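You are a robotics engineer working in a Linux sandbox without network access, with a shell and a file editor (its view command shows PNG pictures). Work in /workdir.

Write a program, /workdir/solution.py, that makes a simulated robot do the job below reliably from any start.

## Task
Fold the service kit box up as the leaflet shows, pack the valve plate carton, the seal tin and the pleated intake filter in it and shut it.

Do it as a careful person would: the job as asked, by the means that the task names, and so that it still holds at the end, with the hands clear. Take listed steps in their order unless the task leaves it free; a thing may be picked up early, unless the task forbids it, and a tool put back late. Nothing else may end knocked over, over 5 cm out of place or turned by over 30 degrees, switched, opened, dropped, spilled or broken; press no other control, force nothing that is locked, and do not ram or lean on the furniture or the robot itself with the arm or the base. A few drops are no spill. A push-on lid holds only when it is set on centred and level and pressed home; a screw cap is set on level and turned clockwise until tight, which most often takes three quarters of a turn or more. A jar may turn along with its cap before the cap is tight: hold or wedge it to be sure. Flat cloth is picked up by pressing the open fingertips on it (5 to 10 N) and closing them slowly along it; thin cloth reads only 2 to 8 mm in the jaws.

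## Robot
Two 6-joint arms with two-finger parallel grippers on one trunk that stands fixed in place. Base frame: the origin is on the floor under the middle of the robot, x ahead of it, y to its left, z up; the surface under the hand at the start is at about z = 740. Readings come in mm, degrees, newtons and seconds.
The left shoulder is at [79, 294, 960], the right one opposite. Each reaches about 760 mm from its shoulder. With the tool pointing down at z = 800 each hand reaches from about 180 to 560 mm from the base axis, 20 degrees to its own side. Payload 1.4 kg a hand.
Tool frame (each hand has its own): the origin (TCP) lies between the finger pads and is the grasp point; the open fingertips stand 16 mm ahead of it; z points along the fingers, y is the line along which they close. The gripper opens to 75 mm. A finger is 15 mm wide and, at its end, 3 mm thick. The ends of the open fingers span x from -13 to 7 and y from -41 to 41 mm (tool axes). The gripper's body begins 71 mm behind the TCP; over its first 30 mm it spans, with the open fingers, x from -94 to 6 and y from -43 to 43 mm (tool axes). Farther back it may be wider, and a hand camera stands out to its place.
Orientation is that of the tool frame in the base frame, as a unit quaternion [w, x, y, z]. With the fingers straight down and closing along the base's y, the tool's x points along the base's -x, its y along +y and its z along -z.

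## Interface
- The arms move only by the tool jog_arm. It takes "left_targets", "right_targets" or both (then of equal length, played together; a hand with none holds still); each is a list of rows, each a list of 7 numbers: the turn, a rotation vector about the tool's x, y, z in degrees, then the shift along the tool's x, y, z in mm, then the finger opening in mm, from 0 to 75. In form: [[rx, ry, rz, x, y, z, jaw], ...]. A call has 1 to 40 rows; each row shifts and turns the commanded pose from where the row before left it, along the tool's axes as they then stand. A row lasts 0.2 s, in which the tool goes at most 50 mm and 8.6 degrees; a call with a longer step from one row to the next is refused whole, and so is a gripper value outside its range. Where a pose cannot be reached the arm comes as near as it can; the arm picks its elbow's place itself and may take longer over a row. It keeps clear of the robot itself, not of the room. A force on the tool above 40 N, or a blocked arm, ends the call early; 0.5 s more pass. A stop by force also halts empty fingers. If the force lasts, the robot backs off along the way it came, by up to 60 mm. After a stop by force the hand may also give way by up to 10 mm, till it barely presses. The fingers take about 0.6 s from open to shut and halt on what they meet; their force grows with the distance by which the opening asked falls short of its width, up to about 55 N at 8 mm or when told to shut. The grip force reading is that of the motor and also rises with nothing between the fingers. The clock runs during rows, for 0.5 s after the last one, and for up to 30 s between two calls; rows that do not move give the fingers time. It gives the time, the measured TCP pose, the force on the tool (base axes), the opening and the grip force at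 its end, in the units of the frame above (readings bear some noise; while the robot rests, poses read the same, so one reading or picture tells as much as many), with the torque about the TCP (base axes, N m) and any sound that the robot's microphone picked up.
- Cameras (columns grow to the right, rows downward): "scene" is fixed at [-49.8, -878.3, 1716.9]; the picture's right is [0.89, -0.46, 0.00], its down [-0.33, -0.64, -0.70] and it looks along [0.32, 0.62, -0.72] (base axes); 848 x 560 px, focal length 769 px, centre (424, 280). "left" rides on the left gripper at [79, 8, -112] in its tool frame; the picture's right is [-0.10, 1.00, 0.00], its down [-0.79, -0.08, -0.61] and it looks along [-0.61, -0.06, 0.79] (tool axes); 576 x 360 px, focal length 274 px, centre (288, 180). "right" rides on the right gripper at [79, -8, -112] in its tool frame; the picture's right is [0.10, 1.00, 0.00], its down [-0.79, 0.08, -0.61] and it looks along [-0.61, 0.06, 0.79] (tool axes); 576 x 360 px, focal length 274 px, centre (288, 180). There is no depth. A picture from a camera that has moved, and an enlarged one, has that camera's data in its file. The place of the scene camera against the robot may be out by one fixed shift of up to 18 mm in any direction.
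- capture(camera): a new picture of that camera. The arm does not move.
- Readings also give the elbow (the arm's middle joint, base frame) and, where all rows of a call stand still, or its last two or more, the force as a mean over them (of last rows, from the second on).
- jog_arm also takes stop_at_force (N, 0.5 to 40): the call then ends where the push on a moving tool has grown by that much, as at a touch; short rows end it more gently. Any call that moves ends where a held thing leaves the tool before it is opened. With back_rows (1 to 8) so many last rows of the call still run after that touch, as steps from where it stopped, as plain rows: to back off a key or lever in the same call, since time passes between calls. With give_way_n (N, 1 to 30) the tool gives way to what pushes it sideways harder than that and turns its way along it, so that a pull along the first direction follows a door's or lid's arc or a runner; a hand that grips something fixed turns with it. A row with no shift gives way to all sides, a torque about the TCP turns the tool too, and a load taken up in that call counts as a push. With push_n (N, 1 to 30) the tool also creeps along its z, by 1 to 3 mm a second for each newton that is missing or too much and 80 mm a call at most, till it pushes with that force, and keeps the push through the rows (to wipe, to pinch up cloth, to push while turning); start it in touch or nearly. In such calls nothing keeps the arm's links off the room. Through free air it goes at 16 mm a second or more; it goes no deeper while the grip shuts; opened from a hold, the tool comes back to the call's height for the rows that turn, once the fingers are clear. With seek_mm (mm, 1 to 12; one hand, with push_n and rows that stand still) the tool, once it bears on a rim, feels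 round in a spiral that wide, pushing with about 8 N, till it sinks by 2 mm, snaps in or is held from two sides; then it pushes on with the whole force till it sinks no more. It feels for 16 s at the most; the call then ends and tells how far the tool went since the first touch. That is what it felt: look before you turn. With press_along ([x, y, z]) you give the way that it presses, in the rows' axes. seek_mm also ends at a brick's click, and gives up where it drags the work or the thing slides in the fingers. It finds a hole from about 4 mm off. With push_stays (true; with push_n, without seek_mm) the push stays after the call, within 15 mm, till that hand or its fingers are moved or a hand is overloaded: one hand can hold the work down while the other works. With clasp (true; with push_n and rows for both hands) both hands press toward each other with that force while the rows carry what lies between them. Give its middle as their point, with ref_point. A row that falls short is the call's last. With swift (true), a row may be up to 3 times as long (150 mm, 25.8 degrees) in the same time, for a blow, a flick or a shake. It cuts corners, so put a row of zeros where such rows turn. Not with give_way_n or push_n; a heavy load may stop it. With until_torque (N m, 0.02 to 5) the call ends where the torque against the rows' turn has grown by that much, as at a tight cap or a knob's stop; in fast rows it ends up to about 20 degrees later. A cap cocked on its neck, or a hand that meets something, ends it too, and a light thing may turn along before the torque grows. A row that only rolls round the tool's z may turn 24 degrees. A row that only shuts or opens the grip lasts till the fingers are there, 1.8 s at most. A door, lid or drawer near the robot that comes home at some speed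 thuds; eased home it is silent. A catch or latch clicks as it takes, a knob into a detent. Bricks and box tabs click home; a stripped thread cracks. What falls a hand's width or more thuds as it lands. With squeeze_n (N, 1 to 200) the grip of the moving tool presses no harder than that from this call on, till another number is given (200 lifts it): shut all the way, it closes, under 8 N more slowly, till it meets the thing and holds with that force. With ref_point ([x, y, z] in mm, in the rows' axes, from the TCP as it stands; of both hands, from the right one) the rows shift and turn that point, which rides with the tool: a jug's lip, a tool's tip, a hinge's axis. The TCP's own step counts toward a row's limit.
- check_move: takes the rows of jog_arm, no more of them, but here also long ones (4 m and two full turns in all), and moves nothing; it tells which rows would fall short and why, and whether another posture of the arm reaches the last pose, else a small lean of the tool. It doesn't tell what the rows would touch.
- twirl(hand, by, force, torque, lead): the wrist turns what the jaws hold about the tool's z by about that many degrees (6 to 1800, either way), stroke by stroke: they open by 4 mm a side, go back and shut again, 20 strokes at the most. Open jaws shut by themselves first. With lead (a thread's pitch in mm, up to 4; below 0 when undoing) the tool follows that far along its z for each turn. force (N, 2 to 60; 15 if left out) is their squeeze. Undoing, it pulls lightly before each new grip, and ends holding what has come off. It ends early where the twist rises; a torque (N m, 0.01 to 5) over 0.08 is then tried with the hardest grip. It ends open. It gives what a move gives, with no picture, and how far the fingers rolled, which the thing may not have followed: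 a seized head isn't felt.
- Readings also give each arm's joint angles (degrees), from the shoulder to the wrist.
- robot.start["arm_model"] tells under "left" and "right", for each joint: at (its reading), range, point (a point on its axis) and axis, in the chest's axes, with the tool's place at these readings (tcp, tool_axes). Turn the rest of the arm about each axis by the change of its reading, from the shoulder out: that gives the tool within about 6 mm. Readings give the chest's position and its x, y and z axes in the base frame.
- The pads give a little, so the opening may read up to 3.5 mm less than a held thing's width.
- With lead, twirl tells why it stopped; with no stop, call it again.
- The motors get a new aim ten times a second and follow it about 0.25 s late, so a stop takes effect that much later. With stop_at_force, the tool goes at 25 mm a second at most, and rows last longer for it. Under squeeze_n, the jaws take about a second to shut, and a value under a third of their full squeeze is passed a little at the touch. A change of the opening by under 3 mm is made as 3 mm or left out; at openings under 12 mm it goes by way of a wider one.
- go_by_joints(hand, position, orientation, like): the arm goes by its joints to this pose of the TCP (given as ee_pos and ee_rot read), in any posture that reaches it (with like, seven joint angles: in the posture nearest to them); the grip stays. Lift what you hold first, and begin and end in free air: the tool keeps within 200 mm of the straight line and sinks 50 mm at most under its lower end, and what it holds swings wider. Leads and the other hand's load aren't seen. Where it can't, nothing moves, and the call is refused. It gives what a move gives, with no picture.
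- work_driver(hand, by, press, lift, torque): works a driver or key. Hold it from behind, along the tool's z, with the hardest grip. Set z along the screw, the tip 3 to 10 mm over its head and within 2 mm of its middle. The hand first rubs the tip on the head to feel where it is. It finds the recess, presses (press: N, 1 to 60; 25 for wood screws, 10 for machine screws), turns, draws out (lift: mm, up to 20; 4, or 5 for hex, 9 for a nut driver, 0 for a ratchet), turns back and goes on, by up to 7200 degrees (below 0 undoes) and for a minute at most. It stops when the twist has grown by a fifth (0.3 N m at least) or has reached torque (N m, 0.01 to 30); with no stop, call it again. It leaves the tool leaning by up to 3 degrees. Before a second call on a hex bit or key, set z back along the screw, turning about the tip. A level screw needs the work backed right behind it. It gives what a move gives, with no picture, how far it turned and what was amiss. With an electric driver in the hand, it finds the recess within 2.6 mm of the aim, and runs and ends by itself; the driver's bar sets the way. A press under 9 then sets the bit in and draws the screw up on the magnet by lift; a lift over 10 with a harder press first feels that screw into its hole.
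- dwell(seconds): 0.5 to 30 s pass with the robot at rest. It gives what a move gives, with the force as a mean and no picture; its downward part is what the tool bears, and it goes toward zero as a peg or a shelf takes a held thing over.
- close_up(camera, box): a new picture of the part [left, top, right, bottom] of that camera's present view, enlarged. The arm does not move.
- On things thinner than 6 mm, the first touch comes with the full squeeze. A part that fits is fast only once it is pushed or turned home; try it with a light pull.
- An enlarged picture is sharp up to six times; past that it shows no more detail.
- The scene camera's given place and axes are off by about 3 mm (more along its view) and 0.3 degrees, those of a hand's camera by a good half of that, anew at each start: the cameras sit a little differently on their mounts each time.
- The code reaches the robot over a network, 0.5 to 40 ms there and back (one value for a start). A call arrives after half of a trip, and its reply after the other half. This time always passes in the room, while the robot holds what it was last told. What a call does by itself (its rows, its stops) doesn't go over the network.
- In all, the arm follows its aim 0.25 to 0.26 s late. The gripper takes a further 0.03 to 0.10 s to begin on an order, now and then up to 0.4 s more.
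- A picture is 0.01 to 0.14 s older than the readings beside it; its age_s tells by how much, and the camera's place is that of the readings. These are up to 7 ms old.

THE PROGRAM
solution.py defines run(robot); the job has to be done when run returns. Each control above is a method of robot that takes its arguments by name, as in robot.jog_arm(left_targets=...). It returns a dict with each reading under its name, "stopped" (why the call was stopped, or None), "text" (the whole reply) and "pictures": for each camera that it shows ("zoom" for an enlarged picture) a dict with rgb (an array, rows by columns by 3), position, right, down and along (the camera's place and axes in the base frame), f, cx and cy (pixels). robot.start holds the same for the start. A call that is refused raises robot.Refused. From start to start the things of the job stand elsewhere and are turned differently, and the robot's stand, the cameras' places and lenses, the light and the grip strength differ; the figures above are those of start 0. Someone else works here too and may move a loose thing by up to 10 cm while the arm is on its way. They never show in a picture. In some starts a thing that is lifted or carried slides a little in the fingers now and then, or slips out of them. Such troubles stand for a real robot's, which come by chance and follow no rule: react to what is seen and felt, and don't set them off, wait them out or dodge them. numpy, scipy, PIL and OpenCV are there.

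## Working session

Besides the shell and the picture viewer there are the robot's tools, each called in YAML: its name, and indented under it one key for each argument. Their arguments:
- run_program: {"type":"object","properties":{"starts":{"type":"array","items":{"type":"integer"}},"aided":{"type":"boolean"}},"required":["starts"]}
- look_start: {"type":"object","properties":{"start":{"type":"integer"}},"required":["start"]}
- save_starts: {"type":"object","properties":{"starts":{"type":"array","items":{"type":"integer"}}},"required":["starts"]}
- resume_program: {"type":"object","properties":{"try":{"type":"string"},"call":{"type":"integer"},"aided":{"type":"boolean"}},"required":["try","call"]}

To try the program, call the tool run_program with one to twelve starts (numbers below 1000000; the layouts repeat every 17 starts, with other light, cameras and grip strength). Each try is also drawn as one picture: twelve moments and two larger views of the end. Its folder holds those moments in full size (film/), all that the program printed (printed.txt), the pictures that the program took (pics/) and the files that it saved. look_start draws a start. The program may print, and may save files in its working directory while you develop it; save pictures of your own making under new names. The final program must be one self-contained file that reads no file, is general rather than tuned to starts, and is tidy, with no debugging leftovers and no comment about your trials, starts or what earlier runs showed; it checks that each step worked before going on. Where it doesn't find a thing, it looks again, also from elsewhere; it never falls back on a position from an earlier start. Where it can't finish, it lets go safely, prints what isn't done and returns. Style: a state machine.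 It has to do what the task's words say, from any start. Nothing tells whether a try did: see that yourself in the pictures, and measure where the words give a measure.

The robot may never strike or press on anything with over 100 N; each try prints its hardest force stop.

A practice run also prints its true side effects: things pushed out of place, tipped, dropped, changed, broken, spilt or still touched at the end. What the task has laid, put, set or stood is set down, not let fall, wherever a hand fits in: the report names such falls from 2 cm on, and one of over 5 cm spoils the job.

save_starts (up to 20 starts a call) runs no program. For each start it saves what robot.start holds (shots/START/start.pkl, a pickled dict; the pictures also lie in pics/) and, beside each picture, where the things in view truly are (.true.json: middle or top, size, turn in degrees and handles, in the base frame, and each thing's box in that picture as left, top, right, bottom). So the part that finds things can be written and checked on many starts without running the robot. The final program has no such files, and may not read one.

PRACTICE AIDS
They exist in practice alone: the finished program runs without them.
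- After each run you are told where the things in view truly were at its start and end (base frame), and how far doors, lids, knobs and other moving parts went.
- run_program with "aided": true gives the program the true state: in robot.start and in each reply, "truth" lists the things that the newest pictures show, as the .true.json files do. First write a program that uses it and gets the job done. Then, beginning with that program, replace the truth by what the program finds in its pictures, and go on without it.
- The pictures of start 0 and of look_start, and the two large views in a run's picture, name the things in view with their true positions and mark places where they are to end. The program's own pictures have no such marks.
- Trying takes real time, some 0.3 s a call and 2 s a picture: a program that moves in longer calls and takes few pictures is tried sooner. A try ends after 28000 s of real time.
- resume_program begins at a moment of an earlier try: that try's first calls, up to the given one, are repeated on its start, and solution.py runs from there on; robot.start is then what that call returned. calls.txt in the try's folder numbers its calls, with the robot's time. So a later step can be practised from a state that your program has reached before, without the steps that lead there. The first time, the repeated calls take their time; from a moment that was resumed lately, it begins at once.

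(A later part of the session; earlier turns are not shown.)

run_program:
  starts: [4,10,0,2,9]
  aided: true

```text
start 4: the program ran to its end; ended at 861 s after 515 calls; force stops 0; side effects: none; picture: runs/095_start4/film.png
truly, at the start (base frame, mm): service kit box middle [529.0, 46.0, 741.0], turned -164.0 degrees; valve plate carton middle [410.0, -447.0, 749.0], turned -93.0 degrees; service kit box inside top [530.0, 44.0, 743.0], turned -164.0 degrees; seal tin middle [461.0, 317.0, 750.0], turned -37.0 degrees; pleated intake filter middle [580.0, 330.0, 751.0], turned 173.0 degrees; service kit box right back ear middle [450.0, -76.0, 741.0], turned to 0.0 degrees (shut 90.0, open 0.0); service kit box right side middle [423.0, 15.0, 741.0], turned to 0.0 degrees (shut 90.0, open 0.0); service kit box right lid wing middle [486.0, -164.0, 741.0], turned to 0.0 degrees (shut 90.0, open 0.0); service kit box right front ear middle [396.0, 109.0, 741.0], turned to -0.0 degrees (shut 90.0, open 0.0); service kit box back wall middle [556.0, -46.0, 741.0], turned to -0.0 degrees (shut 90.0, open 0.0); service kit box lid middle [581.0, -133.0, 741.0], turned to 0.0 degrees (shut 90.0, open 0.0); service kit box lid flap middle [606.0, -215.0, 741.0], turned to 0.0 degrees (shut 90.0, open 0.0); service kit box front wall middle [502.0, 138.0, 741.0], turned to -0.0 degrees (shut 90.0, open 0.0); service kit box wall top middle [495.0, 164.0, 741.0], turned to -0.0 degrees (shut 90.0, open 0.0); service kit box inner wall middle [487.0, 190.0, 741.0], turned to 0.0 degrees (shut 90.0, open 0.0); service kit box left back ear middle [662.0, -14.0, 741.0], turned to 0.0 degrees (shut 90.0, open 0.0)
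truly, at the end (base frame, mm): service kit box middle [392.0, -35.0, 741.0], turned 177.0 degrees; service kit box inside top [392.0, -37.0, 743.0], turned 177.0 degrees; service kit box back wall middle [388.0, -107.0, 766.0], turned to 89.4 degrees (shut 90.0, open 0.0); service kit box wall top middle [396.0, 33.0, 790.0], turned to 81.2 degrees (shut 90.0, open 0.0); service kit box right lid wing middle [314.0, -34.0, 768.0], turned to 100.4 degrees (shut 90.0, open 0.0); service kit box front wall middle [397.0, 36.0, 766.0], turned to 89.5 degrees (shut 90.0, open 0.0); service kit box lid middle [392.0, -41.0, 786.0], turned to 93.5 degrees (shut 90.0, open 0.0); service kit box right side middle [306.0, -30.0, 766.0], turned to 89.5 degrees (shut 90.0, open 0.0); service kit box inner wall middle [396.0, 29.0, 767.0], turned to 97.9 degrees (shut 90.0, open 0.0); service kit box lid flap middle [396.0, 26.0, 763.0], turned to 86.6 degrees (shut 90.0, open 0.0); service kit box left side middle [479.0, -40.0, 766.0], turned to 89.5 degrees (shut 90.0, open 0.0)
truly, parts that move: service kit box right back ear turns from 90 (shut) to 0 (open) degrees: 0 at the start, -7.2 to 154.6 on the way, 89.5 at the end; service kit box right side turns from 90 (shut) to 0 (open) degrees: 0 at the start, 0 to 138 on the way, 89.5 at the end; service kit box right lid wing turns from 90 (shut) to 0 (open) degrees: 0 at the start, 0 to 172 on the way, 100.4 at the end; service kit box right front ear turns from 90 (shut) to 0 (open) degrees: -0 at the start, -7.2 to 137.5 on the way, 89.6 at the end; service kit box back wall turns from 90 (shut) to 0 (open) degrees: -0 at the start, -1 to 90.6 on the way, 89.4 at the end; service kit box lid turns from 90 (shut) to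 0 (open) degrees: 0 at the start, -0.7 to 93.5 on the way, 93.5 at the end; service kit box lid flap turns from 90 (shut) to 0 (open) degrees: 0 at the start, 0 to 108 on the way, 86.6 at the end; service kit box front wall turns from 90 (shut) to 0 (open) degrees: -0 at the start, -0 to 90.5 on the way, 89.5 at the end
end: calls 515 clock 861.1 states 27

start 10: the program ran to its end; ended at 791 s after 475 calls; force stops 0; side effects: none; picture: runs/095_start10/film.png
truly, at the start (base frame, mm): service kit box middle [280.0, -128.0, 741.0], turned -179.0 degrees; valve plate carton middle [223.0, -487.0, 749.0], turned 178.0 degrees; service kit box inside top [281.0, -129.0, 743.0], turned -179.0 degrees; seal tin middle [355.0, 180.0, 750.0], turned 101.0 degrees; pleated intake filter middle [445.0, 178.0, 751.0], turned -106.0 degrees; service kit box inner wall middle [279.0, 23.0, 741.0], turned to 0.0 degrees (shut 90.0, open 0.0); service kit box lid middle [283.0, -314.0, 741.0], turned to -0.0 degrees (shut 90.0, open 0.0); service kit box wall top middle [279.0, -4.0, 741.0], turned to -0.0 degrees (shut 90.0, open 0.0); service kit box back wall middle [282.0, -223.0, 741.0], turned to -0.0 degrees (shut 90.0, open 0.0); service kit box front wall middle [279.0, -32.0, 741.0], turned to -0.0 degrees (shut 90.0, open 0.0); service kit box left lid wing middle [383.0, -315.0, 741.0], turned to 0.0 degrees (shut 90.0, open 0.0); service kit box right lid wing middle [183.0, -318.0, 741.0], turned to 0.0 degrees (shut 90.0, open 0.0); service kit box left back ear middle [392.0, -221.0, 741.0], turned to 0.0 degrees (shut 90.0, open 0.0); service kit box lid flap middle [284.0, -400.0, 741.0], turned to 0.0 degrees (shut 90.0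, open 0.0); service kit box left front ear middle [390.0, -29.0, 741.0], turned to -0.0 degrees (shut 90.0, open 0.0); service kit box left side middle [391.0, -126.0, 741.0], turned to 0.0 degrees (shut 90.0, open 0.0)
truly, at the end (base frame, mm): service kit box middle [383.0, -33.0, 742.0], turned 176.0 degrees; valve plate carton middle [275.0, -497.0, 749.0], turned -179.0 degrees; service kit box inside top [383.0, -35.0, 743.0], turned 176.0 degrees; seal tin middle [350.0, 242.0, 750.0], turned 41.0 degrees; pleated intake filter middle [447.0, 241.0, 751.0], turned -88.0 degrees; service kit box lid flap middle [365.0, -305.0, 742.0], turned to 0.5 degrees (shut 90.0, open 0.0); service kit box right lid wing middle [271.0, -215.0, 742.0], turned to 0.2 degrees (shut 90.0, open 0.0); service kit box lid middle [371.0, -219.0, 741.0], turned to 0.2 degrees (shut 90.0, open 0.0); service kit box left lid wing middle [470.0, -229.0, 742.0], turned to 0.2 degrees (shut 90.0, open 0.0); service kit box back wall middle [377.0, -129.0, 742.0], turned to -0.2 degrees (shut 90.0, open 0.0); service kit box right back ear middle [319.0, -97.0, 766.0], turned to 89.1 degrees (shut 90.0, open 0.0); service kit box left back ear middle [438.0, -105.0, 766.0], turned to 89.2 degrees (shut 90.0, open 0.0); service kit box wall top middle [388.0, 35.0, 789.0], turned to 91.5 degrees (shut 90.0, open 0.0); service kit box right side middle [297.0, -27.0, 766.0], turned to 89.4 degrees (shut 90.0, open 0.0); service kit box front wall middle [388.0, 39.0, 766.0], turned to 89.4 degrees (shut 90.0, open 0.0); service kit box inner wall middle [388.0, 32.0, 766.0], turned to 87.6 degrees (shut 90.0, open 0.0)
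truly, parts that move: service kit box inner wall turns from 90 (shut) to 0 (open) degrees: 0 at the start, 0 to 105.1 on the way, 87.6 at the end; service kit box lid turns from 90 (shut) to 0 (open) degrees: -0 at the start, -0.1 to 0.5 on the way, 0.2 at the end; service kit box wall top turns from 90 (shut) to 0 (open) degrees: -0 at the start, -0 to 112.1 on the way, 91.5 at the end; service kit box back wall turns from 90 (shut) to 0 (open) degrees: -0 at the start, -1.9 to 0.3 on the way, -0.2 at the end; service kit box front wall turns from 90 (shut) to 0 (open) degrees: -0 at the start, -0.1 to 90.1 on the way, 89.4 at the end; service kit box left lid wing turns from 90 (shut) to 0 (open) degrees: 0 at the start, 0 to 0.3 on the way, 0.2 at the end; service kit box right lid wing turns from 90 (shut) to 0 (open) degrees: 0 at the start, 0 to 0.3 on the way, 0.2 at the end; service kit box left back ear turns from 90 (shut) to 0 (open) degrees: 0 at the start, -3.1 to 155.1 on the way, 89.2 at the end
move_aside carton failed: stopped in row 10 (right hand): the held thing left the tool; the commanded pose is now the measured one
fold side+ right failed: the right hand does not get to the box
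roll failed: stopped in row 2 (left hand): the held thing left the tool; the commanded pose is now the measured one
seat failed: stopped in row 3 (left hand): the held thing left the tool; the commanded pose is now the measured one
end: calls 475 clock 791.3 states 23

start 0: the program ran to its end; ended at 943 s after 596 calls; force stops 0; side effects: none; picture: runs/095_start0/film.png
truly, at the start (base frame, mm): service kit box middle [354.0, 42.0, 741.0], turned 173.0 degrees; valve plate carton middle [424.0, -407.0, 749.0], turned 165.0 degrees; service kit box inside top [354.0, 40.0, 743.0], turned 173.0 degrees; pleated intake filter middle [465.0, 257.0, 751.0], turned -92.0 degrees; service kit box lid middle [330.0, -143.0, 741.0], turned to -0.0 degrees (shut 90.0, open 0.0); service kit box back wall middle [342.0, -53.0, 741.0], turned to -0.0 degrees (shut 90.0, open 0.0); service kit box right lid wing middle [230.0, -133.0, 741.0], turned to 0.0 degrees (shut 90.0, open 0.0); service kit box inner wall middle [373.0, 191.0, 741.0], turned to 0.0 degrees (shut 90.0, open 0.0); service kit box wall top middle [369.0, 164.0, 741.0], turned to -0.0 degrees (shut 90.0, open 0.0); service kit box right back ear middle [232.0, -39.0, 741.0], turned to 0.0 degrees (shut 90.0, open 0.0); service kit box front wall middle [366.0, 137.0, 741.0], turned to -0.0 degrees (shut 90.0, open 0.0); service kit box left lid wing middle [429.0, -159.0, 741.0], turned to 0.0 degrees (shut 90.0, open 0.0); service kit box lid flap middle [319.0, -228.0, 741.0], turned to 0.0 degrees (shut 90.0, open 0.0); service kit box right front ear middle [256.0, 152.0, 741.0], turned to -0.0 degrees (shut 90.0, open 0.0); service kit box left back ear middle [451.0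, -67.0, 741.0], turned to 0.0 degrees (shut 90.0, open 0.0); service kit box right side middle [244.0, 56.0, 741.0], turned to 0.0 degrees (shut 90.0, open 0.0)
truly, at the end (base frame, mm): service kit box middle [387.0, -23.0, 741.0], turned 176.0 degrees; valve plate carton middle [350.0, -25.0, 752.0], turned -95.0 degrees; service kit box inside top [387.0, -25.0, 743.0], turned 176.0 degrees; seal tin middle [265.0, 310.0, 750.0], turned -135.0 degrees; pleated intake filter middle [482.0, 283.0, 751.0], turned -94.0 degrees; service kit box lid flap middle [370.0, -253.0, 847.0], turned to 64.8 degrees (shut 90.0, open 0.0); service kit box right lid wing middle [296.0, -184.0, 813.0], turned to 99.8 degrees (shut 90.0, open 0.0); service kit box lid middle [375.0, -195.0, 796.0], turned to -0.5 degrees (shut 90.0, open 0.0); service kit box left lid wing middle [454.0, -195.0, 813.0], turned to 97.6 degrees (shut 90.0, open 0.0); service kit box back wall middle [381.0, -116.0, 753.0], turned to 28.6 degrees (shut 90.0, open 0.0); service kit box right back ear middle [323.0, -87.0, 766.0], turned to 88.8 degrees (shut 90.0, open 0.0); service kit box left back ear middle [442.0, -96.0, 766.0], turned to 88.6 degrees (shut 90.0, open 0.0); service kit box wall top middle [392.0, 45.0, 790.0], turned to 82.4 degrees (shut 90.0, open 0.0); service kit box front wall middle [393.0, 48.0, 766.0], turned to 89.4 degrees (shut 90.0, open 0.0); service kit box inner wall middle [392.0, 41.0, 767.0], turned to 96.7 degrees (shut 90.0, open 0.0); service kit box right side middle [301.0, -17.0, 766.0], turned to 88.8 degrees (shut 90.0, open 0.0)
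truly, parts that move: service kit box lid turns from 90 (shut) to 0 (open) degrees: -0 at the start, -0.5 to 1.1 on the way, -0.5 at the end; service kit box back wall turns from 90 (shut) to 0 (open) degrees: -0 at the start, -1.4 to 67.2 on the way, 28.6 at the end; service kit box right lid wing turns from 90 (shut) to 0 (open) degrees: 0 at the start, 0 to 172 on the way, 99.8 at the end; service kit box inner wall turns from 90 (shut) to 0 (open) degrees: 0 at the start, 0 to 104.7 on the way, 96.7 at the end; service kit box wall top turns from 90 (shut) to 0 (open) degrees: -0 at the start, -0 to 110.2 on the way, 82.4 at the end; service kit box right back ear turns from 90 (shut) to 0 (open) degrees: 0 at the start, -7.1 to 154.9 on the way, 88.8 at the end; service kit box front wall turns from 90 (shut) to 0 (open) degrees: -0 at the start, -0 to 90.5 on the way, 89.4 at the end; service kit box left lid wing turns from 90 (shut) to 0 (open) degrees: 0 at the start, 0 to 168.4 on the way, 97.6 at the end
Not done: no success with survey - the box is not shut; not packed: tin, filter
end: calls 596 clock 943.0 states 30

start 2: the program ran to its end; ended at 1136 s after 717 calls; force stops 2, the hardest at 40 N; side effects: none; picture: runs/095_start2/film.png
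truly, at the start (base frame, mm): service kit box middle [328.0, 17.0, 741.0], turned -162.0 degrees; valve plate carton middle [322.0, -381.0, 749.0], turned 70.0 degrees; service kit box inside top [328.0, 15.0, 743.0], turned -162.0 degrees; seal tin middle [227.0, 267.0, 750.0], turned 28.0 degrees; pleated intake filter middle [412.0, 248.0, 751.0], turned 58.0 degrees; service kit box inner wall middle [282.0, 160.0, 741.0], turned to 0.0 degrees (shut 90.0, open 0.0); service kit box wall top middle [290.0, 134.0, 741.0], turned to -0.0 degrees (shut 90.0, open 0.0); service kit box left front ear middle [403.0, 144.0, 741.0], turned to -0.0 degrees (shut 90.0, open 0.0); service kit box front wall middle [298.0, 108.0, 741.0], turned to -0.0 degrees (shut 90.0, open 0.0); service kit box right back ear middle [252.0, -108.0, 741.0], turned to 0.0 degrees (shut 90.0, open 0.0); service kit box right side middle [222.0, -17.0, 741.0], turned to 0.0 degrees (shut 90.0, open 0.0); service kit box back wall middle [357.0, -74.0, 741.0], turned to -0.0 degrees (shut 90.0, open 0.0); service kit box right lid wing middle [291.0, -194.0, 741.0], turned to 0.0 degrees (shut 90.0, open 0.0); service kit box right front ear middle [193.0, 76.0, 741.0], turned to -0.0 degrees (shut 90.0, open 0.0); service kit box left side middle [433.0, 51.0, 741.0], turned to 0.0 degrees (shut 90.0, open 0.0); service kit box lid middle [385.0, -160.0, 741.0], turned to -0.0 degrees (shut 90.0, open 0.0)
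truly, at the end (base frame, mm): service kit box middle [399.0, -25.0, 741.0], turned 178.0 degrees; service kit box right back ear middle [337.0, -92.0, 766.0], turned to 89.4 degrees (shut 90.0, open 0.0); service kit box back wall middle [396.0, -98.0, 766.0], turned to 87.4 degrees (shut 90.0, open 0.0); service kit box lid middle [398.0, -32.0, 791.0], turned to 91.6 degrees (shut 90.0, open 0.0); service kit box right lid wing middle [320.0, -27.0, 773.0], turned to 99.9 degrees (shut 90.0, open 0.0); service kit box wall top middle [401.0, 43.0, 790.0], turned to 82.1 degrees (shut 90.0, open 0.0); service kit box right side middle [312.0, -23.0, 766.0], turned to 89.1 degrees (shut 90.0, open 0.0); service kit box front wall middle [401.0, 47.0, 766.0], turned to 89.4 degrees (shut 90.0, open 0.0); service kit box inner wall middle [400.0, 40.0, 767.0], turned to 96.9 degrees (shut 90.0, open 0.0); service kit box lid flap middle [400.0, 35.0, 772.0], turned to 87.9 degrees (shut 90.0, open 0.0); service kit box left side middle [485.0, -28.0, 766.0], turned to 89.1 degrees (shut 90.0, open 0.0)
truly, parts that move: service kit box inner wall turns from 90 (shut) to 0 (open) degrees: 0 at the start, 0 to 107.2 on the way, 96.9 at the end; service kit box wall top turns from 90 (shut) to 0 (open) degrees: -0 at the start, -0 to 106.5 on the way, 82.1 at the end; service kit box left front ear turns from 90 (shut) to 0 (open) degrees: -0 at the start, -4.8 to 137.2 on the way, 89.6 at the end; service kit box front wall turns from 90 (shut) to 0 (open) degrees: -0 at the start, -0 to 92.8 on the way, 89.4 at the end; service kit box right back ear turns from 90 (shut) to 0 (open) degrees: 0 at the start, -11 to 154.4 on the way, 89.4 at the end; service kit box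 right side turns from 90 (shut) to 0 (open) degrees: 0 at the start, 0 to 139.8 on the way, 89.1 at the end; service kit box back wall turns from 90 (shut) to 0 (open) degrees: -0 at the start, -1 to 90.5 on the way, 87.4 at the end; service kit box right lid wing turns from 90 (shut) to 0 (open) degrees: 0 at the start, 0 to 172 on the way, 99.9 at the end
roll failed: the inner wall does not go down
pry wing+ right failed: stopped in row 1 (right hand): the force on the tool passed its limit at 40 N (the readings are from after the stop); the commanded pose is now the measured one
pry wing+ right failed: stopped in row 1 (right hand): the force on the tool passed its limit at 40 N (the readings are from after the stop); the commanded pose is now the measured one
end: calls 717 clock 1136.1 states 34

start 9: the program ran to its end; ended at 1050 s after 674 calls; force stops 0; side effects: none; picture: runs/095_start9/film.png
truly, at the start (base frame, mm): service kit box middle [318.0, -4.0, 741.0], turned 164.0 degrees; valve plate carton middle [433.0, -431.0, 749.0], turned -84.0 degrees; service kit box inside top [317.0, -6.0, 743.0], turned 164.0 degrees; seal tin middle [223.0, 225.0, 750.0], turned 145.0 degrees; pleated intake filter middle [423.0, 209.0, 751.0], turned -81.0 degrees; service kit box back wall middle [292.0, -96.0, 741.0], turned to -0.0 degrees (shut 90.0, open 0.0); service kit box lid middle [267.0, -183.0, 741.0], turned to 0.0 degrees (shut 90.0, open 0.0); service kit box left back ear middle [398.0, -126.0, 741.0], turned to 0.0 degrees (shut 90.0, open 0.0); service kit box left lid wing middle [362.0, -214.0, 741.0], turned to 0.0 degrees (shut 90.0, open 0.0); service kit box left side middle [424.0, -35.0, 741.0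], turned to 0.0 degrees (shut 90.0, open 0.0); service kit box right back ear middle [186.0, -65.0, 741.0], turned to 0.0 degrees (shut 90.0, open 0.0); service kit box right lid wing middle [170.0, -158.0, 741.0], turned to 0.0 degrees (shut 90.0, open 0.0); service kit box wall top middle [352.0, 114.0, 741.0], turned to -0.0 degrees (shut 90.0, open 0.0); service kit box inner wall middle [359.0, 140.0, 741.0], turned to 0.0 degrees (shut 90.0, open 0.0); service kit box right front ear middle [239.0, 120.0, 741.0], turned to -0.0 degrees (shut 90.0, open 0.0); service kit box front wall middle [344.0, 88.0, 741.0], turned to -0.0 degrees (shut 90.0, open 0.0)
truly, at the end (base frame, mm): service kit box middle [394.0, -22.0, 741.0], turned 177.0 degrees; valve plate carton middle [360.0, -27.0, 752.0], turned 87.0 degrees; service kit box inside top [394.0, -23.0, 743.0], turned 177.0 degrees; seal tin middle [223.0, 225.0, 750.0], turned 145.0 degrees; pleated intake filter middle [415.0, 241.0, 751.0], turned -59.0 degrees; service kit box lid flap middle [382.0, -259.0, 843.0], turned to 50.1 degrees (shut 90.0, open 0.0); service kit box right lid wing middle [306.0, -186.0, 811.0], turned to 99.1 degrees (shut 90.0, open 0.0); service kit box lid middle [385.0, -195.0, 794.0], turned to -0.7 degrees (shut 90.0, open 0.0); service kit box left lid wing middle [465.0, -194.0, 811.0], turned to 95.9 degrees (shut 90.0, open 0.0); service kit box back wall middle [389.0, -115.0, 753.0], turned to 27.5 degrees (shut 90.0, open 0.0); service kit box right back ear middle [331.0, -87.0, 766.0], turned to 88.8 degrees (shut 90.0, open 0.0); service kit box left back ear middle [450.0, -94.0, 766.0], turned to 88.5 degrees (shut 90.0, open 0.0); service kit box wall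 top middle [397.0, 47.0, 790.0], turned to 88.4 degrees (shut 90.0, open 0.0); service kit box front wall middle [398.0, 50.0, 766.0], turned to 89.4 degrees (shut 90.0, open 0.0); service kit box inner wall middle [397.0, 43.0, 766.0], turned to 90.8 degrees (shut 90.0, open 0.0); service kit box right side middle [307.0, -17.0, 766.0], turned to 89.4 degrees (shut 90.0, open 0.0)
truly, parts that move: service kit box back wall turns from 90 (shut) to 0 (open) degrees: -0 at the start, -1.4 to 67.3 on the way, 27.5 at the end; service kit box lid turns from 90 (shut) to 0 (open) degrees: 0 at the start, -0.7 to 1.2 on the way, -0.7 at the end; service kit box left back ear turns from 90 (shut) to 0 (open) degrees: 0 at the start, -3.9 to 154.5 on the way, 88.5 at the end; service kit box left lid wing turns from 90 (shut) to 0 (open) degrees: 0 at the start, 0 to 163.6 on the way, 95.9 at the end; service kit box left side turns from 90 (shut) to 0 (open) degrees: 0 at the start, 0 to 136.4 on the way, 89.4 at the end; service kit box right back ear turns from 90 (shut) to 0 (open) degrees: 0 at the start, -7.4 to 154.8 on the way, 88.8 at the end; service kit box right lid wing turns from 90 (shut) to 0 (open) degrees: 0 at the start, 0 to 172 on the way, 99.1 at the end; service kit box wall top turns from 90 (shut) to 0 (open) degrees: -0 at the start, -0 to 109.3 on the way, 88.4 at the end
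hook failed: stopped in row 5 (left hand): the arm was blocked; the commanded pose is now the measured one
roll failed: the double wall does not shut
Not done: no success with survey - the box is not shut; not packed: tin, filter
end: calls 674 clock 1049.7 states 33
```

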